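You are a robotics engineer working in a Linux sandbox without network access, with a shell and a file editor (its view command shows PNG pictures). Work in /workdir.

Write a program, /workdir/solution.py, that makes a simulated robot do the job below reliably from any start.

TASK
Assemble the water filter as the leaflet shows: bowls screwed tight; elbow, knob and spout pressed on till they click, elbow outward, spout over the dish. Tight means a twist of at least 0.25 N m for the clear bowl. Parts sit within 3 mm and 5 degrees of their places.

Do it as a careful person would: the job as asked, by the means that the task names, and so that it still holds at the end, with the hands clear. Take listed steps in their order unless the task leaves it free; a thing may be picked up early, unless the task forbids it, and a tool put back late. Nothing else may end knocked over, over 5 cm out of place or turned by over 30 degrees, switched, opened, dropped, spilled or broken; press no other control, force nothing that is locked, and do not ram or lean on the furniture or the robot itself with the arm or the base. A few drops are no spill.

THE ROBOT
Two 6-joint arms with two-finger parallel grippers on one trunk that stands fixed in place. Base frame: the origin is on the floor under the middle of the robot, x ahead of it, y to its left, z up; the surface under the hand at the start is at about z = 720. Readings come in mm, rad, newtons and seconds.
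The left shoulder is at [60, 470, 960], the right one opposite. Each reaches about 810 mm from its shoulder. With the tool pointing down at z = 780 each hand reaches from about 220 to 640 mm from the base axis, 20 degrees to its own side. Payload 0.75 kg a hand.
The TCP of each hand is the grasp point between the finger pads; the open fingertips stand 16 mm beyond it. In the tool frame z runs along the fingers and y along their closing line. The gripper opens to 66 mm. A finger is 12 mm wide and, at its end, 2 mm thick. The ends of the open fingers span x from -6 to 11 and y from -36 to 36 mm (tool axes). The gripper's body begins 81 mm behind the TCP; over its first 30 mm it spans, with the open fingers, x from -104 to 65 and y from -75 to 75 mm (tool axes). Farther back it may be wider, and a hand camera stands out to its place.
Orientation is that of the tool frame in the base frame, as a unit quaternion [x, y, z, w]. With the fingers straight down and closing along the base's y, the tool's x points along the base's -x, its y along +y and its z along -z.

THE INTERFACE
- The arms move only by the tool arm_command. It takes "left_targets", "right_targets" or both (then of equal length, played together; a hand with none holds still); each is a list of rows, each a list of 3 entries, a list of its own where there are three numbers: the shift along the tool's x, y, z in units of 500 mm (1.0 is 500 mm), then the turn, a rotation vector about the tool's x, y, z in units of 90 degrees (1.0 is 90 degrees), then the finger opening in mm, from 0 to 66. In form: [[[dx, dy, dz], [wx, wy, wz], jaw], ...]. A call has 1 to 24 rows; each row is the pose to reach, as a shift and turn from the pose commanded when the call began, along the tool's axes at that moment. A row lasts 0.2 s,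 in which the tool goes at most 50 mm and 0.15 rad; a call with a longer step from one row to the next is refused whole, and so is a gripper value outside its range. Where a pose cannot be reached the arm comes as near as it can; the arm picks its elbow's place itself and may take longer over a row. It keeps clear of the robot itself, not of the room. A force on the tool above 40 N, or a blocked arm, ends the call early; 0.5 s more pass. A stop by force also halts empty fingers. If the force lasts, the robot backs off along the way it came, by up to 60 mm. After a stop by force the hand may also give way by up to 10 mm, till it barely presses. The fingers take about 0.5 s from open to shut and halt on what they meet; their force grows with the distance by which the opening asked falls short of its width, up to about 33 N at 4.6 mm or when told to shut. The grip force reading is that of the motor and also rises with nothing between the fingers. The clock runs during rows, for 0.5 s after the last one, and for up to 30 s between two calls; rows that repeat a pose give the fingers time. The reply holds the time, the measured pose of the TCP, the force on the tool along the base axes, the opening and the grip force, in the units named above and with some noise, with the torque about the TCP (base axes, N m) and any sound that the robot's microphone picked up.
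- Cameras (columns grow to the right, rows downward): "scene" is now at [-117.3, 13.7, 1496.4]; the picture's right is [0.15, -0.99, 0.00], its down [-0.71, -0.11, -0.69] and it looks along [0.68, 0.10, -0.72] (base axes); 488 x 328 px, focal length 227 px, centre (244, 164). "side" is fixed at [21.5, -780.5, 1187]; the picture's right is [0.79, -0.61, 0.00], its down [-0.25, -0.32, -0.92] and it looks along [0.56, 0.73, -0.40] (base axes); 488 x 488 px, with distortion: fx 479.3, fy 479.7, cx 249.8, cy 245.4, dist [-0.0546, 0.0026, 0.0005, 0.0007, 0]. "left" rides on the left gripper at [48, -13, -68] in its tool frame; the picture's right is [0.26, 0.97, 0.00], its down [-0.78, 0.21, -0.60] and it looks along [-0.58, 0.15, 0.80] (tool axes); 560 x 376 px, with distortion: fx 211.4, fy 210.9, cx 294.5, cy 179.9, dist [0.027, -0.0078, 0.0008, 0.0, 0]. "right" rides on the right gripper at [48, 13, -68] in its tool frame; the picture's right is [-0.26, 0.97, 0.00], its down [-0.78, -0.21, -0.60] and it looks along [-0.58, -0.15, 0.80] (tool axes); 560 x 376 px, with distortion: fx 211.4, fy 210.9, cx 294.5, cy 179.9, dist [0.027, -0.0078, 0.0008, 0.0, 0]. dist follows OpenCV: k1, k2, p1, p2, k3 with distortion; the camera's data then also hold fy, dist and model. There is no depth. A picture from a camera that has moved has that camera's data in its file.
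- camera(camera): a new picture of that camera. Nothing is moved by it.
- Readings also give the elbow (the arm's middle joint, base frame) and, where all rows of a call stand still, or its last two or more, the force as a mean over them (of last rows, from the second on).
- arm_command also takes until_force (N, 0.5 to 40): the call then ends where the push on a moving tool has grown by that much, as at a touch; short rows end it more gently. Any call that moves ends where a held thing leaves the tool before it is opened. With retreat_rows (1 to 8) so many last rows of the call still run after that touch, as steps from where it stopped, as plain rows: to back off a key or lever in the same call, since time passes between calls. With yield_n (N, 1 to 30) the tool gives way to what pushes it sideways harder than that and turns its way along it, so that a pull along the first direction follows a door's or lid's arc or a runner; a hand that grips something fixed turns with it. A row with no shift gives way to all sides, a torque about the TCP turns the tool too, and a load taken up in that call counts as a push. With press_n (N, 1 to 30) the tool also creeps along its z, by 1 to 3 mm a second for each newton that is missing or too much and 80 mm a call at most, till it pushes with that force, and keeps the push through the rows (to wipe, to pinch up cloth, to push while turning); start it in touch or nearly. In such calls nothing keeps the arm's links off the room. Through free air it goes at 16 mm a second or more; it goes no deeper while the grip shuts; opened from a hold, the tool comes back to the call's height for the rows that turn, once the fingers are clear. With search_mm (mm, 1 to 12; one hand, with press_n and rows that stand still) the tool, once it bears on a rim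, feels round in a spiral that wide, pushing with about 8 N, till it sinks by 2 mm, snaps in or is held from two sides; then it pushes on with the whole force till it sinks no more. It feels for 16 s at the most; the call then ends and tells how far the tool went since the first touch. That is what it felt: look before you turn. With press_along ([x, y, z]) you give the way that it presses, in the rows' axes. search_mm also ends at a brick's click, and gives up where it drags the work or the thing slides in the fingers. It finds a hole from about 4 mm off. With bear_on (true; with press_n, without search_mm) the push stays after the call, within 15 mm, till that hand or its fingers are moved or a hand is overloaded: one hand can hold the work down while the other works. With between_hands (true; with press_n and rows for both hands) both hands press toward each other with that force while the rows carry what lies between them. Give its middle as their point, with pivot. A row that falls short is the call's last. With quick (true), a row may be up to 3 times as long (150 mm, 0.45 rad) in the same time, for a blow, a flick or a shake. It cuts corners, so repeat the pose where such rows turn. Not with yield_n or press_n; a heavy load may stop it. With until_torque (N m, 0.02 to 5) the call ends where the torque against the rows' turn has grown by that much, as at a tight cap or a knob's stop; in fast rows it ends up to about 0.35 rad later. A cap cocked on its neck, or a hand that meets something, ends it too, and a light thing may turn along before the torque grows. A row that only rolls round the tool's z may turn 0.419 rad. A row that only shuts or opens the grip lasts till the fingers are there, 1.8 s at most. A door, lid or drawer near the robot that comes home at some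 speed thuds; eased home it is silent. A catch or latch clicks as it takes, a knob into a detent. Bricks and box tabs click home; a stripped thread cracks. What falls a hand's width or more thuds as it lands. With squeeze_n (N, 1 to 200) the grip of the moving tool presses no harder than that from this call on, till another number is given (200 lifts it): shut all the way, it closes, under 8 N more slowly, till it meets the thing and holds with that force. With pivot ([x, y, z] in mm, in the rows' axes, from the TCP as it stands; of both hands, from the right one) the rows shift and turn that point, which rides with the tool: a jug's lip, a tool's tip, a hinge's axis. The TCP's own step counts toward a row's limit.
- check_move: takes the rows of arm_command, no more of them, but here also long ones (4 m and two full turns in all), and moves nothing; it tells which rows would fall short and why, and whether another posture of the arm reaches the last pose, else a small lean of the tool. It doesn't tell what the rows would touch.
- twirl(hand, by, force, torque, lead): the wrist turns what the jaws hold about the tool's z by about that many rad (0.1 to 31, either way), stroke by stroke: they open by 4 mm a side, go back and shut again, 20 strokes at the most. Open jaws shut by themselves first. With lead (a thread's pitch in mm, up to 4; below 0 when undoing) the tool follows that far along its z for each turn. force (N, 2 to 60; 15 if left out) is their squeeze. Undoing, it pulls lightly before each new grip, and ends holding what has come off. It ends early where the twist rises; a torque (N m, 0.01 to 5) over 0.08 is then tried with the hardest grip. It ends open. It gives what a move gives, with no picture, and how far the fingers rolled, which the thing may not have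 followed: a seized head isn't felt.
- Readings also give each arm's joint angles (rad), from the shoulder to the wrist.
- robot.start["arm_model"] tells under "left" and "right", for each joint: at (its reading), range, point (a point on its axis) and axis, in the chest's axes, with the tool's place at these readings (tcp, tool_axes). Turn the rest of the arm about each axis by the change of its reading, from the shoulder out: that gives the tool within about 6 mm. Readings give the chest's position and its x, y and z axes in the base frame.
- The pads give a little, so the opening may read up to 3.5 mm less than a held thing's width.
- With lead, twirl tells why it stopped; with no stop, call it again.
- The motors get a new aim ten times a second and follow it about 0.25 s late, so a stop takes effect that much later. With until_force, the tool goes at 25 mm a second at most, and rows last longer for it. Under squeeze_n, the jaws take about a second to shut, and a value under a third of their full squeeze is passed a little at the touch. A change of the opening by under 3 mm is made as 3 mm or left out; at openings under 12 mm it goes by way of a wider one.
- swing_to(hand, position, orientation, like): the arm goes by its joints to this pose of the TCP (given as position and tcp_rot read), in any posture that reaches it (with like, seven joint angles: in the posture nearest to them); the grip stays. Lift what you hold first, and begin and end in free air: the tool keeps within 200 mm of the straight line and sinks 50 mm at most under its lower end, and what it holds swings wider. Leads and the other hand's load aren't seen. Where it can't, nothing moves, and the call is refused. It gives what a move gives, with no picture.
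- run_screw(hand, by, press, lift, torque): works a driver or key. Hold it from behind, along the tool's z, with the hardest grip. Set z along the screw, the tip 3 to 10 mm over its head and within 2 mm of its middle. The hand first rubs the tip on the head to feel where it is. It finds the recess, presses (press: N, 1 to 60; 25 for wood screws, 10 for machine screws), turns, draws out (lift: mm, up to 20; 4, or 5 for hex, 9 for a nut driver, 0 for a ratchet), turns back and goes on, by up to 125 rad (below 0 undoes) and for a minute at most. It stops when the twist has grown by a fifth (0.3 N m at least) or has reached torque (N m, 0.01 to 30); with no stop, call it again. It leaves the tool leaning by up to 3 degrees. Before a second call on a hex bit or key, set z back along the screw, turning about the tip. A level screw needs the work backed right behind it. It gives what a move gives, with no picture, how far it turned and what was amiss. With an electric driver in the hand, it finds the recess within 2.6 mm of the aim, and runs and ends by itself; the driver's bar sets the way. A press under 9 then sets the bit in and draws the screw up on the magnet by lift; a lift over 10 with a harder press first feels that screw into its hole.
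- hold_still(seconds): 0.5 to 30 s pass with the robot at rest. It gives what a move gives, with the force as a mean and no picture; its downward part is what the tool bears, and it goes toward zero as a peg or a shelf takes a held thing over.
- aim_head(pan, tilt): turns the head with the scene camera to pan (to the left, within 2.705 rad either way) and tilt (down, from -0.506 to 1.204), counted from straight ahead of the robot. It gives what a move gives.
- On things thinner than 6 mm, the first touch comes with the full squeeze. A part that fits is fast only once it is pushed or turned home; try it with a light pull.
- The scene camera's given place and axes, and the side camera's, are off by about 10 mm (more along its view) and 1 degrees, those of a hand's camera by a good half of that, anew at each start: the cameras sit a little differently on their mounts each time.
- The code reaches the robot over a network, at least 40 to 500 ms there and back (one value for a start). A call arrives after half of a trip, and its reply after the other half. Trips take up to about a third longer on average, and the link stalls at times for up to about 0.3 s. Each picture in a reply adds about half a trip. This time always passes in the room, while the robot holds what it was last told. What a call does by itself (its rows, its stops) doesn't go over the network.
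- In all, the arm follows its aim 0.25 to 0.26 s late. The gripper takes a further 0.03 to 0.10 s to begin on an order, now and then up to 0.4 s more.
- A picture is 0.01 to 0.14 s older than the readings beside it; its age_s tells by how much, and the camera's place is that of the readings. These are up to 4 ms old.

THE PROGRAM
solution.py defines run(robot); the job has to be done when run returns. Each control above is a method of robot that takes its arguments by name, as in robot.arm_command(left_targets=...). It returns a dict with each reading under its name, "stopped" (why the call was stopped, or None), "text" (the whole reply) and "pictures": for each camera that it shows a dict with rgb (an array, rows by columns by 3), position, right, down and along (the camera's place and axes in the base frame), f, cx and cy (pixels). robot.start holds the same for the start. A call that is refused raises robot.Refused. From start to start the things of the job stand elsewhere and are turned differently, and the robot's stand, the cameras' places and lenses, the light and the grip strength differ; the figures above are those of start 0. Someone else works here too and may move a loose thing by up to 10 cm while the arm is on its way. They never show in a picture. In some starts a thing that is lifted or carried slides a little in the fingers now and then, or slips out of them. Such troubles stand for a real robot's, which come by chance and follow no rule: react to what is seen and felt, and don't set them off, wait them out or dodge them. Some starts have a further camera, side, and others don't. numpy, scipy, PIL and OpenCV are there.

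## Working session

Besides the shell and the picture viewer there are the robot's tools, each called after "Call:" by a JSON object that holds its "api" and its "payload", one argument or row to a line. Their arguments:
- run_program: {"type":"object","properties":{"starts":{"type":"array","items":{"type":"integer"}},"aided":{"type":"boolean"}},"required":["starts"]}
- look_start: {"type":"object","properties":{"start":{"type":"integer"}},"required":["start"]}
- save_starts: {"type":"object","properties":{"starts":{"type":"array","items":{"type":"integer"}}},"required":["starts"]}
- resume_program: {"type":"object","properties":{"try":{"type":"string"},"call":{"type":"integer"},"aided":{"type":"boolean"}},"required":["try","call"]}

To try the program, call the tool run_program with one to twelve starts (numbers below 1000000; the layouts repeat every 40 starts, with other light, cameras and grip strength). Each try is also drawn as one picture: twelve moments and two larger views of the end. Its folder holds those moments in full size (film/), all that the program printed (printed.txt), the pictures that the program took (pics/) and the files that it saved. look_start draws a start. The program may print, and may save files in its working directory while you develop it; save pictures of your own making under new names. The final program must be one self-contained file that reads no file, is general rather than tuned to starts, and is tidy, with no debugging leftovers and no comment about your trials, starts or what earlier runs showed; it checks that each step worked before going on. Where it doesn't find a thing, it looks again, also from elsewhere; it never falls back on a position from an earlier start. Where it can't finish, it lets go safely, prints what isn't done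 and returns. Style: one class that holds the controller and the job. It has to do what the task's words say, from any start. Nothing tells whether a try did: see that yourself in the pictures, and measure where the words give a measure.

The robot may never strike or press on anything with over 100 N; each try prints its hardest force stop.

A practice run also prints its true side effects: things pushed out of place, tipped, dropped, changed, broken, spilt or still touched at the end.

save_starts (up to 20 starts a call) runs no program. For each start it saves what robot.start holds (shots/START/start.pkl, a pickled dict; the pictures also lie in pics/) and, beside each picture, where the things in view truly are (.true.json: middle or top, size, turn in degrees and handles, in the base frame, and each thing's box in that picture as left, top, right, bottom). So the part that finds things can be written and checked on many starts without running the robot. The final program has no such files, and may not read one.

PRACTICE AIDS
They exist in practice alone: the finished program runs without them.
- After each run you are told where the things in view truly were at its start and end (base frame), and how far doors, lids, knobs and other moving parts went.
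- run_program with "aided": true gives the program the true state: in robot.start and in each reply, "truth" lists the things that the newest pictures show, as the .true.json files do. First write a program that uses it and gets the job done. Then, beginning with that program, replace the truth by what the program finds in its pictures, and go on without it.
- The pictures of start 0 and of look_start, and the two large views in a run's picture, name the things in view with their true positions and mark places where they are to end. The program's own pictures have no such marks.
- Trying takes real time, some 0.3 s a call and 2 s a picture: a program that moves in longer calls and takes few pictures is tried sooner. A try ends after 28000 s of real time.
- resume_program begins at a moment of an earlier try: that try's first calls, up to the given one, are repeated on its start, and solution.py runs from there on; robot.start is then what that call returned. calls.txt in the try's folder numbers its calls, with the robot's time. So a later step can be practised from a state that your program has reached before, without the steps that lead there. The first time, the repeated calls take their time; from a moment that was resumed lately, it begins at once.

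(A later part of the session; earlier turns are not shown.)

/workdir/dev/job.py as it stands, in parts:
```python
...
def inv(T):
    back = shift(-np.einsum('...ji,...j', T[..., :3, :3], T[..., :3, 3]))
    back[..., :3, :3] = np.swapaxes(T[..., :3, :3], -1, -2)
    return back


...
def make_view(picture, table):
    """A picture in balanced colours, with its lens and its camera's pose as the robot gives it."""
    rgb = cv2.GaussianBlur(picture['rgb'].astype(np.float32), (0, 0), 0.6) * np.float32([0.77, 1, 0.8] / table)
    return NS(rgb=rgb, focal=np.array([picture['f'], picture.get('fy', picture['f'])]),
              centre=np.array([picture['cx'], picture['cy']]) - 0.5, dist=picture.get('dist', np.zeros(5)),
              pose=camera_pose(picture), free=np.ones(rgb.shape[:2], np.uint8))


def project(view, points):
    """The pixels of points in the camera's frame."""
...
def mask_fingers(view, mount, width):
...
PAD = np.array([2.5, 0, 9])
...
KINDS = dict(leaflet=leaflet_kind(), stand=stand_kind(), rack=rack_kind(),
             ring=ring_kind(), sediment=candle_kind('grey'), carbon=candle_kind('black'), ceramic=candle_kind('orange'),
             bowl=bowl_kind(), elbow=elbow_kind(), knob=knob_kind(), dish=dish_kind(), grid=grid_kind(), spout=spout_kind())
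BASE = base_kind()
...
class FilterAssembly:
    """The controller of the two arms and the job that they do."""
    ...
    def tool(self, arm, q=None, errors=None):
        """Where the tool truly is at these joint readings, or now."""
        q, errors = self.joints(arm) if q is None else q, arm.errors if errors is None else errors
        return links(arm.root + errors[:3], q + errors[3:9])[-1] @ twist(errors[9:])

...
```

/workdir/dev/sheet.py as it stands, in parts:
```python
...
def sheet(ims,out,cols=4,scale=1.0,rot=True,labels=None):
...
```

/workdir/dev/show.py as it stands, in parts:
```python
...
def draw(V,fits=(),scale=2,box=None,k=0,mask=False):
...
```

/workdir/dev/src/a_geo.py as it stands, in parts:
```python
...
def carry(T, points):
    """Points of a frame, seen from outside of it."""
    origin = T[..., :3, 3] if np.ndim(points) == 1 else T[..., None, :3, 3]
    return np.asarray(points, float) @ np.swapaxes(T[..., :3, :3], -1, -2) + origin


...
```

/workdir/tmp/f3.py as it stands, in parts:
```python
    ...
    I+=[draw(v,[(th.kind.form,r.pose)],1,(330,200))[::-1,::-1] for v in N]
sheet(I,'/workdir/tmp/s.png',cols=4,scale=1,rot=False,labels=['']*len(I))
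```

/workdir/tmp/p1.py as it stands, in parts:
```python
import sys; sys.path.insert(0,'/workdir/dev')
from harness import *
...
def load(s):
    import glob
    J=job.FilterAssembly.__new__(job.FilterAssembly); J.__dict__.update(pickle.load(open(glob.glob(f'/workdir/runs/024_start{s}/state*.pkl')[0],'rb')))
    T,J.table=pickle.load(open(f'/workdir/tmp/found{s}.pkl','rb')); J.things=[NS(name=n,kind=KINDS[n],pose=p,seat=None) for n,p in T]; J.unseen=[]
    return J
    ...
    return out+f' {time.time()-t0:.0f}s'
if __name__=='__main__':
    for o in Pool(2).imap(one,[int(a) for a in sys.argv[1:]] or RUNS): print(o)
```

Call:
{"api": "run_program", "payload": {
  "starts": [101,111,139,84,118,80],
  "aided": true
}}

```text
start 101: the program ran to its end; ended at 266 s after 179 calls; force stops 0; side effects: none; picture: runs/029_start101/film.png
truly, at the start (base frame, mm): red seal ring middle [367.0, 167.0, 734.0], turned -93.0 degrees; sediment candle middle [369.0, 369.0, 767.0], turned -67.0 degrees; red seal ring middle [364.0, 90.0, 734.0], turned -90.0 degrees; carbon candle middle [387.0, 465.0, 767.0], turned 50.0 degrees; red seal ring middle [364.0, 3.0, 734.0], turned -90.0 degrees; ceramic candle middle [580.0, 123.0, 767.0], turned 138.0 degrees; drip dish middle [677.0, -222.0, 732.0], turned -171.0 degrees; drip grid middle [446.0, -242.0, 727.0], turned -136.0 degrees; clear bowl middle [651.0, 415.0, 748.0], turned -158.0 degrees; clear bowl middle [347.0, 253.0, 748.0], turned -167.0 degrees; clear bowl middle [473.0, 342.0, 748.0], turned 134.0 degrees; blue inlet elbow middle [581.0, -118.0, 729.0], turned 129.0 degrees; green knob middle [579.0, -45.0, 730.0], turned 64.0 degrees; chrome spout middle [334.0, -261.0, 726.0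], turned 65.0 degrees; filter base middle [475.0, 52.0, 746.0], turned -90.0 degrees; leaflet middle [741.0, 121.0, 853.0], turned -85.0 degrees
truly, at the end (base frame, mm): red seal ring middle [473.0, 188.0, 750.0], turned -49.0 degrees; sediment candle middle [369.0, 369.0, 767.0], turned -67.0 degrees; red seal ring middle [473.0, 14.0, 750.0], turned -107.0 degrees; carbon candle middle [387.0, 465.0, 767.0], turned 50.0 degrees; red seal ring middle [473.0, 101.0, 750.0], turned 110.0 degrees; ceramic candle middle [580.0, 123.0, 767.0], turned 138.0 degrees; drip dish middle [677.0, -222.0, 732.0], turned -171.0 degrees; drip grid middle [446.0, -242.0, 727.0], turned -136.0 degrees; clear bowl middle [651.0, 415.0, 748.0], turned -158.0 degrees; clear bowl middle [347.0, 253.0, 748.0], turned -167.0 degrees; clear bowl middle [473.0, 342.0, 748.0], turned 134.0 degrees; blue inlet elbow middle [581.0, -118.0, 729.0], turned 129.0 degrees; green knob middle [579.0, -45.0, 730.0], turned 64.0 degrees; chrome spout middle [334.0, -261.0, 726.0], turned 65.0 degrees; filter base middle [473.0, 54.0, 746.0], turned -90.0 degrees; leaflet middle [741.0, 121.0, 853.0], turned -85.0 degrees
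EXC Trouble('no hand can bring the ring to its seat') fit_part:1500 < whole:87 < run:5 < run:79

start 111: the program ran to its end; ended at 373 s after 246 calls; force stops 0; side effects: none; picture: runs/029_start111/film.png
truly, at the start (base frame, mm): red seal ring middle [314.0, 127.0, 734.0], turned -90.0 degrees; sediment candle middle [364.0, 288.0, 767.0], turned 97.0 degrees; red seal ring middle [314.0, 40.0, 734.0], turned -90.0 degrees; carbon candle middle [294.0, 370.0, 767.0], turned 137.0 degrees; red seal ring middle [314.0, -47.0, 734.0], turned -90.0 degrees; ceramic candle middle [322.0, 201.0, 767.0], turned 154.0 degrees; drip dish middle [658.0, -354.0, 732.0], turned 74.0 degrees; drip grid middle [321.0, -298.0, 727.0], turned -94.0 degrees; clear bowl middle [627.0, 291.0, 748.0], turned 137.0 degrees; clear bowl middle [380.0, 411.0, 748.0], turned -106.0 degrees; clear bowl middle [559.0, 409.0, 748.0], turned -14.0 degrees; blue inlet elbow middle [557.0, -234.0, 733.0], turned -40.0 degrees; green knob middle [301.0, -139.0, 730.0], turned 24.0 degrees; chrome spout middle [465.0, -376.0, 734.0], turned 31.0 degrees; filter base middle [425.0, 2.0, 746.0], turned -90.0 degrees; leaflet middle [705.0, -62.0, 853.0], turned -84.0 degrees
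truly, at the end (base frame, mm): red seal ring middle [417.0, 114.0, 750.0], turned -137.0 degrees; sediment candle middle [364.0, 288.0, 767.0], turned 97.0 degrees; red seal ring middle [414.0, 27.0, 750.0], turned -146.0 degrees; carbon candle middle [294.0, 370.0, 767.0], turned 137.0 degrees; red seal ring middle [422.0, -45.0, 762.0], turned 76.0 degrees; ceramic candle middle [322.0, 201.0, 767.0], turned 154.0 degrees; drip dish middle [658.0, -354.0, 732.0], turned 74.0 degrees; drip grid middle [321.0, -298.0, 727.0], turned -94.0 degrees; clear bowl middle [627.0, 291.0, 748.0], turned 137.0 degrees; clear bowl middle [380.0, 411.0, 748.0], turned -106.0 degrees; clear bowl middle [559.0, 409.0, 748.0], turned -14.0 degrees; blue inlet elbow middle [557.0, -234.0, 733.0], turned -40.0 degrees; green knob middle [301.0, -139.0, 730.0], turned 24.0 degrees; chrome spout middle [465.0, -376.0, 734.0], turned 31.0 degrees; filter base middle [411.0, -20.0, 746.0], turned -93.0 degrees; leaflet middle [705.0, -62.0, 853.0], turned -84.0 degrees
EXC Trouble('no hand can bring the ring to its seat') fit_part:1500 < whole:87 < run:5 < run:79

start 139: the program ran to its end; ended at 634 s after 370 calls; force stops 0; side effects: none; picture: runs/029_start139/film.png
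truly, at the start (base frame, mm): red seal ring middle [267.0, 170.0, 734.0], turned -90.0 degrees; sediment candle middle [550.0, 463.0, 767.0], turned -118.0 degrees; red seal ring middle [264.0, 86.0, 734.0], turned -93.0 degrees; carbon candle middle [400.0, 476.0, 767.0], turned 145.0 degrees; red seal ring middle [264.0, 3.0, 734.0], turned -90.0 degrees; ceramic candle middle [316.0, 445.0, 767.0], turned 94.0 degrees; drip dish middle [282.0, -368.0, 732.0], turned 24.0 degrees; drip grid middle [572.0, -274.0, 727.0], turned 63.0 degrees; clear bowl middle [382.0, 365.0, 769.0], turned -63.0 degrees; clear bowl middle [260.0, 271.0, 748.0], turned -175.0 degrees; clear bowl middle [209.0, 418.0, 748.0], turned 88.0 degrees; blue inlet elbow middle [241.0, -284.0, 729.0], turned 155.0 degrees; green knob middle [391.0, -237.0, 730.0], turned -162.0 degrees; chrome spout middle [468.0, -376.0, 730.0], turned -114.0 degrees; leaflet middle [585.0, 176.0, 853.0], turned -77.0 degrees; filter base middle [375.0, 52.0, 746.0], turned -90.0 degrees
truly, at the end (base frame, mm): red seal ring middle [371.0, 103.0, 750.0], turned -72.0 degrees; sediment candle middle [371.0, 190.0, 795.0], turned 133.0 degrees; red seal ring middle [371.0, 16.0, 750.0], turned -75.0 degrees; carbon candle middle [371.0, 103.0, 795.0], turned 105.0 degrees; red seal ring middle [371.0, 190.0, 750.0], turned -135.0 degrees; ceramic candle middle [371.0, 16.0, 795.0], turned -40.0 degrees; drip dish middle [282.0, -368.0, 732.0], turned 24.0 degrees; drip grid middle [572.0, -274.0, 727.0], turned 63.0 degrees; clear bowl middle [371.0, 190.0, 801.0], turned -94.0 degrees; clear bowl middle [260.0, 271.0, 748.0], turned -175.0 degrees; clear bowl middle [472.0, 111.0, 748.0], turned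 14.0 degrees; blue inlet elbow middle [241.0, -284.0, 729.0], turned 155.0 degrees; green knob middle [391.0, -237.0, 730.0], turned -162.0 degrees; chrome spout middle [468.0, -376.0, 730.0], turned -114.0 degrees; filter base middle [371.0, 56.0, 746.0], turned -90.0 degrees; leaflet middle [585.0, 176.0, 853.0], turned -77.0 degrees
#369 trouble the bowl is not in the hand None
EXC Trouble('there is no free way for the arm') route:1157 < travel:1165 < views_of:1050 < seek:1070 < recover:1490 < fit_part:1508

start 84: the program ran to its end; ended at 374 s after 257 calls; force stops 0; side effects: none; picture: runs/029_start84/film.png
truly, at the start (base frame, mm): red seal ring middle [364.0, -23.0, 734.0], turned -90.0 degrees; sediment candle middle [391.0, 205.0, 767.0], turned 173.0 degrees; red seal ring middle [362.0, -112.0, 734.0], turned -91.0 degrees; carbon candle middle [474.0, 214.0, 767.0], turned -61.0 degrees; red seal ring middle [360.0, -202.0, 734.0], turned -90.0 degrees; ceramic candle middle [591.0, -72.0, 767.0], turned -65.0 degrees; drip dish middle [578.0, -306.0, 732.0], turned -126.0 degrees; drip grid middle [421.0, -431.0, 727.0], turned -9.0 degrees; clear bowl middle [368.0, 339.0, 748.0], turned 49.0 degrees; clear bowl middle [673.0, 239.0, 748.0], turned -84.0 degrees; clear bowl middle [588.0, 132.0, 748.0], turned -4.0 degrees; blue inlet elbow middle [666.0, -536.0, 729.0], turned 118.0 degrees; green knob middle [567.0, -212.0, 730.0], turned 37.0 degrees; chrome spout middle [468.0, -568.0, 730.0], turned 116.0 degrees; filter base middle [475.0, -148.0, 746.0], turned -90.0 degrees
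truly, at the end (base frame, mm): red seal ring middle [364.0, -23.0, 734.0], turned -90.0 degrees; sediment candle middle [391.0, 205.0, 767.0], turned 173.0 degrees; red seal ring middle [362.0, -112.0, 734.0], turned -91.0 degrees; carbon candle middle [474.0, 214.0, 767.0], turned -61.0 degrees; red seal ring middle [488.0, -9.0, 762.0], turned -5.0 degrees; ceramic candle middle [591.0, -72.0, 767.0], turned -65.0 degrees; drip dish middle [578.0, -306.0, 732.0], turned -126.0 degrees; drip grid middle [421.0, -431.0, 727.0], turned -9.0 degrees; clear bowl middle [368.0, 339.0, 748.0], turned 49.0 degrees; clear bowl middle [673.0, 239.0, 748.0], turned -84.0 degrees; clear bowl middle [588.0, 132.0, 748.0], turned -4.0 degrees; blue inlet elbow middle [666.0, -536.0, 729.0], turned 118.0 degrees; green knob middle [567.0, -212.0, 730.0], turned 37.0 degrees; chrome spout middle [468.0, -568.0, 730.0], turned 116.0 degrees
#126 trouble the ring is not at its seat None
EXC Trouble('the ring is nowhere to be seen') survey:1064 < seek:1073 < recover:1490 < fit_part:1508 < whole:87 < run:5

start 118: the program ran to its end; ended at 423 s after 323 calls; force stops 0; side effects: none; picture: runs/029_start118/film.png
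truly, at the start (base frame, mm): red seal ring middle [264.0, -23.0, 734.0], turned -90.0 degrees; sediment candle middle [483.0, 138.0, 767.0], turned -115.0 degrees; red seal ring middle [264.0, -110.0, 734.0], turned -90.0 degrees; carbon candle middle [292.0, 176.0, 767.0], turned -80.0 degrees; red seal ring middle [264.0, -197.0, 734.0], turned -90.0 degrees; ceramic candle middle [402.0, 372.0, 767.0], turned -30.0 degrees; drip dish middle [579.0, -494.0, 732.0], turned -135.0 degrees; drip grid middle [265.0, -469.0, 727.0], turned 72.0 degrees; clear bowl middle [222.0, 80.0, 748.0], turned 50.0 degrees; clear bowl middle [320.0, 250.0, 769.0], turned -87.0 degrees; clear bowl middle [443.0, 270.0, 748.0], turned -88.0 degrees; blue inlet elbow middle [284.0, -353.0, 729.0], turned 80.0 degrees; green knob middle [458.0, -244.0, 730.0], turned -177.0 degrees; chrome spout middle [485.0, -555.0, 731.0], turned 41.0 degrees; filter base middle [375.0, -148.0, 746.0], turned -90.0 degrees; leaflet middle [670.0, -170.0, 853.0], turned -98.0 degrees
truly, at the end (base frame, mm): red seal ring middle [435.0, 9.0, 755.0], turned -79.0 degrees; sediment candle middle [483.0, 138.0, 767.0], turned -115.0 degrees; red seal ring middle [264.0, -109.0, 735.0], turned -90.0 degrees; carbon candle middle [292.0, 176.0, 767.0], turned -80.0 degrees; red seal ring middle [373.0, -93.0, 767.0], turned -109.0 degrees; ceramic candle middle [402.0, 372.0, 767.0], turned -30.0 degrees; drip dish middle [579.0, -494.0, 732.0], turned -135.0 degrees; drip grid middle [265.0, -469.0, 727.0], turned 72.0 degrees; clear bowl middle [222.0, 80.0, 748.0], turned 50.0 degrees; clear bowl middle [320.0, 250.0, 769.0], turned -87.0 degrees; clear bowl middle [443.0, 270.0, 748.0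], turned -88.0 degrees; blue inlet elbow middle [270.0, -345.0, 729.0], turned -169.0 degrees; green knob middle [458.0, -244.0, 730.0], turned -177.0 degrees; chrome spout middle [485.0, -555.0, 731.0], turned 41.0 degrees
#192 trouble the ring is not in the hand None
EXC Trouble('the ring is nowhere to be seen') survey:1064 < seek:1073 < recover:1490 < fit_part:1508 < whole:87 < run:5

start 80: the program ran to its end; ended at 849 s after 469 calls; force stops 0; side effects: none; picture: runs/029_start80/film.png
truly, at the start (base frame, mm): red seal ring middle [413.0, 131.0, 734.0], turned -87.0 degrees; sediment candle middle [644.0, 362.0, 767.0], turned -2.0 degrees; red seal ring middle [415.0, 55.0, 734.0], turned -94.0 degrees; carbon candle middle [491.0, 352.0, 767.0], turned 129.0 degrees; red seal ring middle [414.0, -56.0, 734.0], turned -86.0 degrees; ceramic candle middle [382.0, 397.0, 767.0], turned -106.0 degrees; drip dish middle [544.0, -294.0, 732.0], turned -94.0 degrees; drip grid middle [418.0, -246.0, 727.0], turned -118.0 degrees; clear bowl middle [391.0, 258.0, 748.0], turned -57.0 degrees; clear bowl middle [658.0, 456.0, 748.0], turned 155.0 degrees; clear bowl middle [637.0, 153.0, 748.0], turned 56.0 degrees; blue inlet elbow middle [455.0, -432.0, 729.0], turned -60.0 degrees; green knob middle [557.0, -381.0, 730.0], turned 80.0 degrees; chrome spout middle [689.0, -293.0, 730.0], turned -14.0 degrees; filter base middle [525.0, 2.0, 746.0], turned -90.0 degrees
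truly, at the end (base frame, mm): red seal ring middle [514.0, 52.0, 750.0], turned -28.0 degrees; sediment candle middle [511.0, 141.0, 795.0], turned -18.0 degrees; red seal ring middle [511.0, 141.0, 750.0], turned 86.0 degrees; carbon candle middle [513.0, 53.0, 795.0], turned 23.0 degrees; red seal ring middle [517.0, -33.0, 750.0], turned -84.0 degrees; ceramic candle middle [516.0, -33.0, 795.0], turned 113.0 degrees; drip dish middle [544.0, -294.0, 732.0], turned -94.0 degrees; drip grid middle [418.0, -246.0, 727.0], turned -118.0 degrees; clear bowl middle [391.0, 258.0, 748.0], turned -57.0 degrees; clear bowl middle [511.0, 141.0, 801.0], turned -167.0 degrees; clear bowl middle [637.0, 153.0, 748.0], turned 56.0 degrees; blue inlet elbow middle [455.0, -432.0, 729.0], turned -60.0 degrees; green knob middle [557.0, -381.0, 730.0], turned 80.0 degrees; chrome spout middle [689.0, -293.0, 730.0], turned -14.0 degrees
#342 trouble the bowl is not at its seat None
EXC Trouble('the bowl is nowhere to be seen') survey:1064 < seek:1073 < recover:1490 < fit_part:1508 < whole:87 < run:5
```

```bash
cd /workdir && cat > tmp/lg.sh <<'E'
#!/bin/bash
# lg.sh RUN from to [grep -v pattern]
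awk -v a=$2 -v b=$3 '{n=substr($1,2)+0; if(n>=a&&n<=b)print}' /workdir/runs/$1/log.txt | grep -vE "${4:-checkpoint|settled}" | cut -c1-${5:-140}
E
chmod +x tmp/lg.sh; for s in 101 111 84 118; do echo == $s; tmp/lg.sh 029_start$s 96 400 'checkpoint|settled|found|close|gripped|held|base [0-9]'; done
```

```text
== 101
#119 inspect ring 0.59 36 [-0.86 0.75 9.0 -10.0 11.4 0.52]
#125 inspect ring 0.70 89 [-0.35 0.73 -0.79 -0.28 0.19 -0.00]
#125 done ring
#125 truth base [475.0, 51.0] -90.0 ring[0, 134, 30] y-49 t0
#125 move ring left 2.64 2.64 10.52 10.00 4 True
#146 inspect ring 0.67 33 [-0.88 -0.60 5.9 11.8 -14.9 0.42]
#153 inspect ring 0.70 97 [-0.78 0.47 -0.04 1.20 -2.25 0.01]
#153 done ring
#153 truth base [473.0, 54.0] -90.0 ring[1, 133, 30] y-49 t0 ring[0, 47, 30] y110 t0
#153 move ring left 2.96 2.96 10.24 10.00 4 True
#173 inspect ring 0.46 31 [-0.66 0.63 9.2 -16.1 -0.04 0.02]
#179 inspect ring 0.89 89 [0.44 0.33 1.01 -6.0 2.07 0.38]
== 111
#122 inspect ring 0.57 33 [-1.46 0.16 8.5 15.7 -2.63 -0.45]
#129 inspect ring 0.71 92 [-0.76 0.41 0.57 -2.63 -0.36 -0.00]
#129 done ring
#129 truth base [425.0, 2.0] -90.0 ring[0, 133, 30] y-135 t0
#129 move ring left 2.31 2.31 0.30 0.00 4 True
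#155 inspect ring 0.84 31 [-0.62 -0.04 0.71 0.06 -1.06 -0.01]
#155 done ring
#155 truth base [425.0, 2.0] -90.0 ring[0, 133, 30] y-135 t0 ring[0, 46, 30] y-143 t0
#155 move ring right 2.65 2.65 0.83 0.00 4 True
#179 inspect ring 0.86 55 [-0.61 0.55 10.2 -6.9 -16.2 2.49]
#186 inspect ring 0.88 181 [-0.50 -0.50 9.5 -4.6 -14.5 2.47]
#186 move ring right 2.69 2.69 15.64 0.00 4 True
#208 inspect ring 0.66 38 [0.14 -4.3 11.1 -14.1 18.1 0.53]
#215 inspect ring 0.85 146 [0.05 -5.4 10.7 -16.9 21.1 0.66]
#215 move ring left 3.44 3.44 42.36 20.00 4 True
#237 inspect ring 0.66 35 [-0.71 -5.0 10.0 -22.9 9.1 -1.48]
#246 inspect ring 0.95 157 [-2.01 -4.2 9.9 -23.1 14.1 2.12]
== 84
#119 inspect ring 0.00 0 [0.00 -0.00 0.00 0.00 0.00 0.00]
#126 inspect ring 0.19 34 [4.5 0.86 11.4 9.8 -17.2 -0.04]
#126 trouble the ring is not at its seat None
== 118
#114 inspect ring 0.55 29 [-1.05 -0.64 8.5 14.9 -2.17 -0.38]
#120 inspect ring 0.88 90 [0.11 -0.44 -0.51 0.42 -0.52 0.00]
#120 done ring
#120 truth base [374.0, -148.0] -90.0 ring[0, 133, 30] y-38 t0
#120 move ring right 2.49 2.49 1.23 0.00 4 True
#140 inspect ring 0.90 38 [-0.20 0.05 8.9 -10.4 14.0 0.30]
#147 inspect ring 0.83 120 [0.20 0.07 9.9 -5.8 12.9 1.73]
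#147 move ring right 2.72 2.72 13.93 0.00 4 True
#171 inspect ring 0.25 15 [-0.24 4.8 8.3 -21.2 2.30 -0.30]
#178 inspect ring 0.84 168 [-1.55 9.6 14.8 22.0 0.60 0.08]
#178 move ring right 2.04 2.04 22.15 0.00 4 True
#192 trouble the ring is not in the hand None
```

```bash
cd /workdir && cat > dev/zoom.py <<'E'
"""zoom.py run:sel ... -> tmp/s.png crops around the fitted thing (from notes.pkl)"""
import sys,re; sys.path.insert(0,'/workdir/dev')
from harness import *
def notes(run):
    f=open(f'/workdir/runs/{run}/notes.pkl','rb')
    try:
        while True: yield NS(**pickle.load(f))
    except EOFError: pass
def view_of(d):
    V=make_view(d.cam|dict(rgb=cv2.imdecode(d.png,1)),d.table); V.pose,V.tool,V.width=d.pose,d.tool,d.width; mask_fingers(V,d.mount,d.width); return V
if __name__=='__main__':
    I,L=[],[]; size=int(sys.argv[1]); sc=float(sys.argv[2]); cols=int(sys.argv[3])
    for arg in sys.argv[4:]:
        run,sel=arg.split(':')
        for d in notes(run):
            tag=f'{d.n} {d.words[0]} {d.words[1] if isinstance(d.words[1],str) else ""}'
            if re.search(sel,tag):
                V=view_of(d); K=KINDS.get(d.words[1],BASE) if isinstance(d.words[1],str) else BASE
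                c=project(V,carry(inv(V.pose)@d.fit,K.middle)); c=np.clip(c,0,[560,376])
                I.append(draw(V,[(K.form,d.fit)],3,(c[0]-size/2,c[1]-size/2,size,min(size,376)))[::-1,::-1].copy()); L.append(run[4:].replace('start','')+' '+tag)
    sheet(I[:30],'/workdir/tmp/s.png',cols=cols,scale=sc,rot=False,labels=L[:30])
E
python3 dev/zoom.py 130 0.62 5 029_start101:inspect 029_start111:inspect 029_start84:inspect 029_start118:inspect
```

```text
(no output)
```

View /workdir/tmp/s.png

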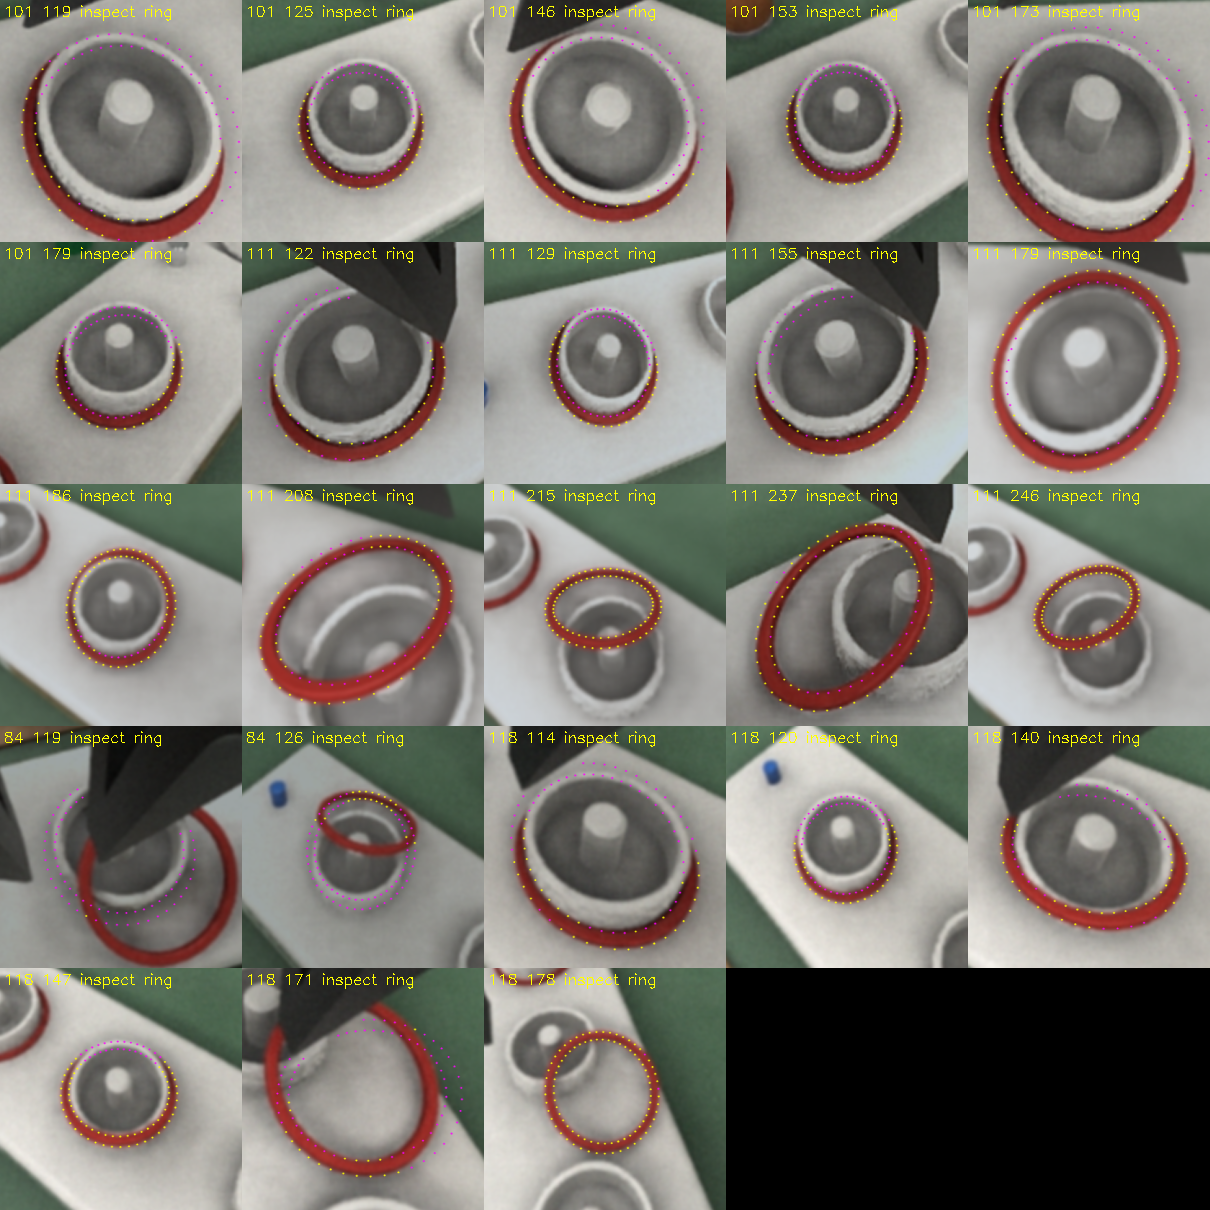

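```bash
cd /workdir && cat > tmp/h1.py <<'E'
import sys; sys.path.insert(0,'/workdir/dev')
from harness import *
import glob
for arg in sys.argv[1:]:
    run,lo,hi=arg.split(':'); lo,hi=int(lo),int(hi)
    J=job.FilterAssembly.__new__(job.FilterAssembly); J.__dict__.update(pickle.load(open(sorted(glob.glob(f'runs/{run}/state9*.pkl'))[0],'rb')))
    f=open(f'runs/{run}/servo.pkl','rb')
    while True:
        try: d=pickle.load(f)
        except EOFError: break
        a=J.arms[d['arm']=='right']
        if d['n']>hi: break
        if d['n']>lo: G=J.tool(a,d['goal']); print(run,d['n'],d['arm'],carry(inv(J.base)@G,PAD).round(1),'y',G[:3,1].round(1),'err',(carry(J.tool(a,d['q1']),PAD)-carry(G,PAD)).round(1),d['F'],d['stop'])
E
python3 tmp/h1.py 029_start84:110:119 029_start111:172:179 029_start111:201:208 029_start118:133:140; tmp/lg.sh 029_start84 94 119 found;  tmp/lg.sh 029_start111 156 208 found; python3 dev/zoom.py 200 0.5 4 029_start84:'^1[01]. (held|close|base)' 029_start111:'^(1[6-9]|20). (held|close|base)'
```

```text
029_start84 111 right [ -0.9 111.9  59.9] y [ 0.  -1.   0.2] err [-0.6 -0.1  1.4] [-2.1 -4.2 -0.1] None
029_start84 112 right [ -0.9 112.   60.6] y [ 0.  -1.   0.2] err [1.4 2.5 9.5] [-3.8 -5.4  0.6] None
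029_start84 113 right [ -0.6 112.4  62. ] y [ 0.  -1.   0.2] err [-0.8 -0.8 -5.2] [ 1.4  2.  -0.4] None
029_start84 114 right [ -1.3 111.4  52.7] y [ 0.  -1.   0.2] err [-3.9 -5.2 -2.1] [ 4.9  3.  -2.6] None
029_start84 115 right [ -1.1 104.6  52.8] y [ 0.  -1.   0.2] err [-6.7 -0.5 -2.2] [ 8.1 11.1 -2. ] None
029_start84 116 right [ -1.1 103.7  48.8] y [ 0.  -1.   0.1] err [13.9 11.1 19.5] [2.  2.5 0.3] None
029_start84 118 right [ 10.9 111.6  96.2] y [ 0.  -1.   0.1] err [-4.7 -3.9  0.3] [ 3.4  4.9 -0.8] None
029_start111 173 right [  5.8 -61.8  63.4] y [-0.3  0.9 -0.2] err [-0.6  0.1  0.3] [-3.6 -5.3  1. ] None
029_start111 174 right [  5.8 -61.9  54.5] y [-0.3  0.9 -0.2] err [ 0.4  0.  -0.3] [ 0.2 -1.2  1.2] None
029_start111 175 right [  7.8 -69.1  54.5] y [-0.3  0.9 -0.2] err [-3.4  5.6 -1.9] [ 6.3  9.6 -3. ] None
029_start111 176 right [  8.1 -70.1  50.6] y [-0.3  1.  -0.1] err [-3.4  5.   0.2] [ 5.3  9.7 -4.2] None
029_start111 178 right [  5.6 -64.   92.3] y [-0.3  1.  -0.1] err [  5.2 -11.5  -2.9] [-0.9  0.8 -2.6] None
029_start111 202 right [ 10.9 -60.7  63.7] y [-0.5  0.9 -0.2] err [ 0.  -0.2 -0.7] [-1.1 -0.8  0.1] None
029_start111 203 right [ 10.8 -60.9  54.8] y [-0.5  0.9 -0.2] err [-0.4 -0.6  1.9] [-1.3 -1.5  4.4] None
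029_start111 204 right [ 14.8 -67.2  54.8] y [-0.5  0.9 -0.2] err [-4.5  5.8  0.8] [3.6 5.7 0.8] None
029_start111 205 right [ 15.3 -68.1  50.8] y [-0.5  0.9 -0.1] err [-0.1  2.2  3.1] [3.1 5.9 1.2] None
029_start111 207 right [ 14.1 -68.3  94.1] y [-0.5  0.9 -0.1] err [ 8.3 -5.3 -2.4] [-0.8 -0.6 -2.7] None
029_start118 134 right [-16.5  62.2  61.8] y [-0.7  0.7  0.2] err [ 0.  -0.3 -0.9] [-0.7  0.9  1.6] None
029_start118 135 right [-16.9  62.4  53. ] y [-0.7  0.7  0.2] err [ 0.6 -0.  -0.5] [-2.  -2.8  1.5] None
029_start118 136 right [-22.2  67.7  53. ] y [-0.7  0.7  0.2] err [ 4.3 -3.1 -0.4] [-1.7 -5.2  1.8] None
029_start118 137 right [-22.9  68.4  49. ] y [-0.7  0.7  0.1] err [ 4.6 -2.8  0.6] [ 0.  -6.2  8.8] None
029_start118 139 right [-18.   65.2  89.7] y [-0.7  0.7  0.1] err [-7.6  8.1 -0.3] [ 0.5 -0.5 -1.8] None
#95 close ring 0.99 80 [0.58 -0.21 -0.44 -0.07 0.26 1.39]
#97 close ring 0.97 69 [-0.05 -0.19 0.09 -0.08 0.11 0.01]
#100 settled 2 [0.25 0.17 1.07 -0.19 -0.11 -0.20]
#101 gripped [3.5] [32.5]
#103 held ring 0.70 37 [-0.09 -1.26 -0.44 -0.71 0.01 -0.14] [3.5]
#105 held ring 0.67 35 [-0.12 -0.06 -0.32 -0.54 0.01 -0.04] [3.5]
#105 base 0.85 108 [0.31 0.89 0.17 -0.36 -0.11 -0.08]
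#113 settled 5 [0.75 0.41 3.7 -0.67 0.53 -0.32]
#119 base 0.97 156 [-3.1 -3.0 -0.12 -0.12 -0.37 0.74]
#119 inspect ring 0.00 0 [0.00 -0.00 0.00 0.00 0.00 0.00]
#160 close ring 0.98 82 [1.10 0.89 -0.30 0.26 -0.12 3.6]
#162 close ring 0.97 71 [-1.04 -0.87 -1.50 -0.18 0.15 -0.03]
#164 settled 1 [0.32 -0.16 -0.81 0.13 -0.01 0.14]
#165 gripped [3.4] [33.3]
#167 held ring 0.68 42 [1.73 0.24 -0.97 -0.02 -1.19 0.11] [3.4]
#170 held ring 0.68 43 [0.10 0.18 0.01 0.18 -0.93 0.01] [3.7]
#170 base 0.85 221 [-0.93 0.38 -0.59 0.03 -0.15 0.17]
#173 settled 1 [0.50 -0.23 -1.20 -0.01 -0.02 0.21]
#179 base 0.90 243 [-0.63 -0.85 -0.28 -0.00 -0.25 -0.18]
#179 inspect ring 0.86 55 [-0.61 0.55 10.2 -6.9 -16.2 2.49]
#186 base 0.87 192 [0.08 -0.53 0.17 0.03 -0.09 -0.11]
#186 inspect ring 0.88 181 [-0.50 -0.50 9.5 -4.6 -14.5 2.47]
#186 move ring right 2.69 2.69 15.64 0.00 4 True
#188 close ring 0.81 43 [0.39 0.57 -0.36 0.62 -0.64 2.16]
#190 close ring 0.83 38 [-0.22 -0.05 -0.41 -0.17 -0.43 -0.03]
#193 settled 2 [-0.07 0.22 0.84 0.13 0.29 -0.06]
#194 gripped [6.5] [32.8]
#196 held ring 0.24 15 [0.02 -1.55 -0.03 0.02 -0.03 0.19] [3.1]
#198 held ring 0.66 40 [0.40 0.66 -2.75 -0.47 -0.33 0.06] [1.70]
#198 base 0.07 18 [-4.5 -0.35 2.68 -0.05 -0.06 1.31]
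#202 settled 2 [-0.13 0.05 -0.28 -0.01 0.05 0.06]
#208 base 0.09 20 [-2.12 -1.18 -1.22 -0.01 0.02 0.91]
#208 inspect ring 0.66 38 [0.14 -4.3 11.1 -14.1 18.1 0.53]
```

View /workdir/tmp/s.png

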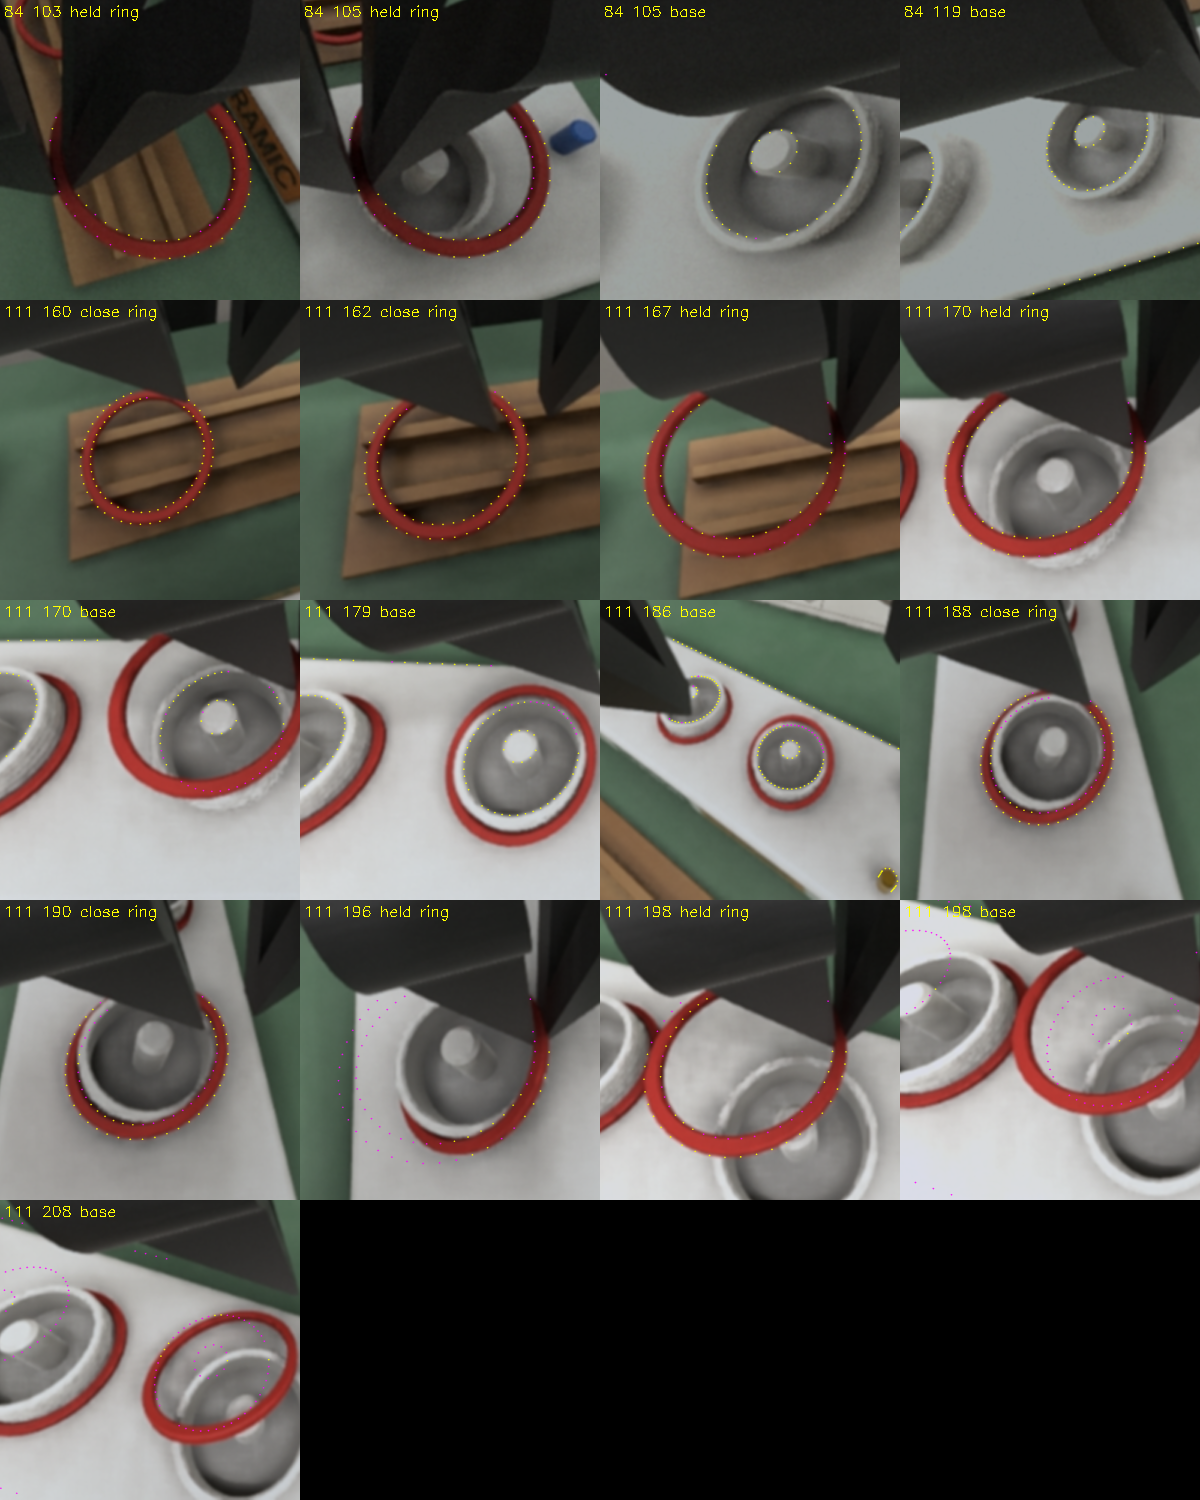

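```bash
cd /workdir && cat > tmp/h2.py <<'E'
import sys; sys.path.insert(0,'/workdir/dev')
from harness import *
np.set_printoptions(precision=3)
for arg in sys.argv[1:]:
    run,lo,hi=arg.split(':'); lo,hi=int(lo),int(hi)
    f=open(f'runs/{run}/servo.pkl','rb')
    while True:
        try: d=pickle.load(f)
        except EOFError: break
        if d['n']>hi: break
        if d['n']>lo: print(d['n'],'goal',d['goal'],'aim-goal',((d['aim1']-d['goal'])*1e3).round(),'q-goal',((d['q1']-d['goal'])*1e3).round(),d['tr1'].round(1))
E
python3 tmp/h2.py 029_start84:104:119; grep -E '^#11[2-6]' runs/029_start84/calls_dev.txt | sed 's/right_\(wrist\|moment\|width\|grasp\|tcp\)[^|]*|//g' | cut -c1-420
```

```text
106 goal [ 0.872  1.012  0.828 -0.179  1.195 -2.304] aim-goal [  4.  -2. -32.   3.   6.  -5.] q-goal [ 1. -1.  5.  4. -7.  2.] [ 0.8  1.  -1.   1.   1.  -1. ]
107 goal [ 0.913  1.332  0.192 -0.278  1.652 -2.33 ] aim-goal [  4.  -2. -37.  -3.  13.  -7.] q-goal [  -1. -101.  214.    2. -111.   28.] [ 1.  1. -1. -1.  1. -1.]
108 goal [ 0.912  1.24   0.39  -0.275  1.533 -2.306] aim-goal [   5.   99. -250.   -3.  122.  -35.] q-goal [ -0.   6. -25.  -1.  21.  -0.] [ 1.   1.  -1.  -0.5 -1.  -1. ]
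109 goal [ 0.912  1.255  0.358 -0.275  1.551 -2.31 ] aim-goal [   5.   93. -225.   -2.   99.  -35.] q-goal [  0. -13.  41.  -1. -31.   3.] [ 1.   1.  -1.  -0.6 -0.5 -1. ]
110 goal [ 0.913  1.241  0.39  -0.276  1.529 -2.307] aim-goal [   5.   99. -267.    0.  130.  -37.] q-goal [ 1.  6. -4. -1.  4. -2.] [ 1.   0.5 -1.  -0.1  1.  -0.9]
111 goal [ 0.913  1.247  0.377 -0.278  1.538 -2.308] aim-goal [   4.   92. -263.    1.  126.  -31.] q-goal [ 0. -1. -4.  2.  6. -1.] [ 1.   1.  -1.   0.2  1.  -0.4]
112 goal [ 0.913  1.252  0.366 -0.278  1.545 -2.309] aim-goal [   4.   93. -259.   -3.  119.  -30.] q-goal [  1.   0. -32.   1.  19.  -1.] [ 1.  1. -1. -1.  1. -1.]
113 goal [ 0.914  1.265  0.334 -0.279  1.564 -2.311] aim-goal [   4.   93. -225.   -4.  100.  -30.] q-goal [ -0. -22.  61.   1. -40.   4.] [ 0.9  1.  -0.8 -1.   1.  -1. ]
114 goal [ 0.913  1.351  0.192 -0.278  1.634 -2.326] aim-goal [   3.  115. -286.   -5.  140.  -34.] q-goal [   0. -157.  324.   -2. -169.   46.] [ 0.7  1.  -1.  -1.   1.  -1. ]
115 goal [ 0.906  1.222  0.453 -0.278  1.504 -2.304] aim-goal [  -4.  272. -610.   -0.  309.  -79.] q-goal [  6. -41.  89.   6. -43.  24.] [-1.   1.  -1.  -0.1  1.  -1. ]
116 goal [ 0.889  1.106  0.691 -0.236  1.317 -2.292] aim-goal [ -10.  284. -682.   -0.  350. -103.] q-goal [  -5.  122. -309.    1.  173.  -52.] [-1. -1.  1.  1. -1. -1.]
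118 goal [ 0.882  1.211  0.323 -0.232  1.578 -2.367] aim-goal [  -3.  164. -418.   -3.  205.  -49.] q-goal [  0. -93. 185.   4. -92.  19.] [-0.8  1.  -1.  -0.6  1.  -1. ]
#112 arm_command {'right_targets': 1} :: clock: 166.4 | left_position: [356.8, 515.0, 1028.6] | left_tcp_rot: [-0.075, 0.996, 0.005, 0.048] | left_wrist_force: [0.3, 0.2, 0.3] | left_moment: [-0.01, -0.01, 0.0] | left_width: 65.8 | left_grasp_force: 0.1 | left_joint angles: [-0.148, -0.25, 0.0, 1.948, -0.003, 1.349, 0.002] | left_elbow: [44.1, 468.0, 1265.0] | right_position: [470.8, -26.7, 800.8] |      right_joint 
#113 arm_command {'right_targets': 1} :: clock: 167.3 | left_position: [356.8, 515.0, 1028.6] | left_tcp_rot: [-0.075, 0.996, 0.005, 0.048] | left_wrist_force: [0.4, -0.2, 0.5] | left_moment: [-0.03, 0.0, -0.03] | left_width: 65.8 | left_grasp_force: 0.0 | left_joint angles: [-0.148, -0.25, 0.0, 1.948, -0.003, 1.349, 0.002] | left_elbow: [44.1, 468.0, 1265.0] | right_position: [469.0, -29.4, 787.5] |      right_joint
#114 arm_command {'right_targets': 4} :: clock: 168.8 | left_position: [356.8, 515.0, 1028.6] | left_tcp_rot: [-0.075, 0.996, 0.005, 0.048] | left_wrist_force: [-0.3, -0.3, 0.9] | left_moment: [-0.03, -0.02, -0.04] | left_width: 65.8 | left_grasp_force: 0.1 | left_joint angles: [-0.148, -0.25, 0.0, 1.948, -0.003, 1.349, 0.002] | left_elbow: [44.1, 468.0, 1265.0] | right_position: [465.4, -34.5, 781.4] |      right_jo
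#115 arm_command {'right_targets': 4} :: clock: 170.3 | left_position: [356.8, 515.0, 1028.6] | left_tcp_rot: [-0.075, 0.996, 0.005, 0.048] | left_wrist_force: [-0.2, -0.1, 0.5] | left_moment: [-0.01, -0.01, -0.04] | left_width: 65.8 | left_grasp_force: 0.1 | left_joint angles: [-0.148, -0.25, 0.0, 1.948, -0.003, 1.349, 0.002] | left_elbow: [44.1, 468.0, 1265.0] | right_position: [463.0, -36.6, 781.2] |      right_jo
#116 arm_command {'right_targets': 5} :: clock: 172.0 | left_position: [356.8, 515.0, 1028.7] | left_tcp_rot: [-0.075, 0.996, 0.005, 0.048] | left_wrist_force: [-0.1, -0.2, 0.1] | left_moment: [-0.03, 0.02, -0.03] | left_width: 65.8 | left_grasp_force: 0.1 | left_joint angles: [-0.148, -0.25, 0.0, 1.948, -0.003, 1.349, 0.002] | left_elbow: [44.1, 468.0, 1265.0] | right_position: [483.1, -27.1, 798.8] |      right_joi
```

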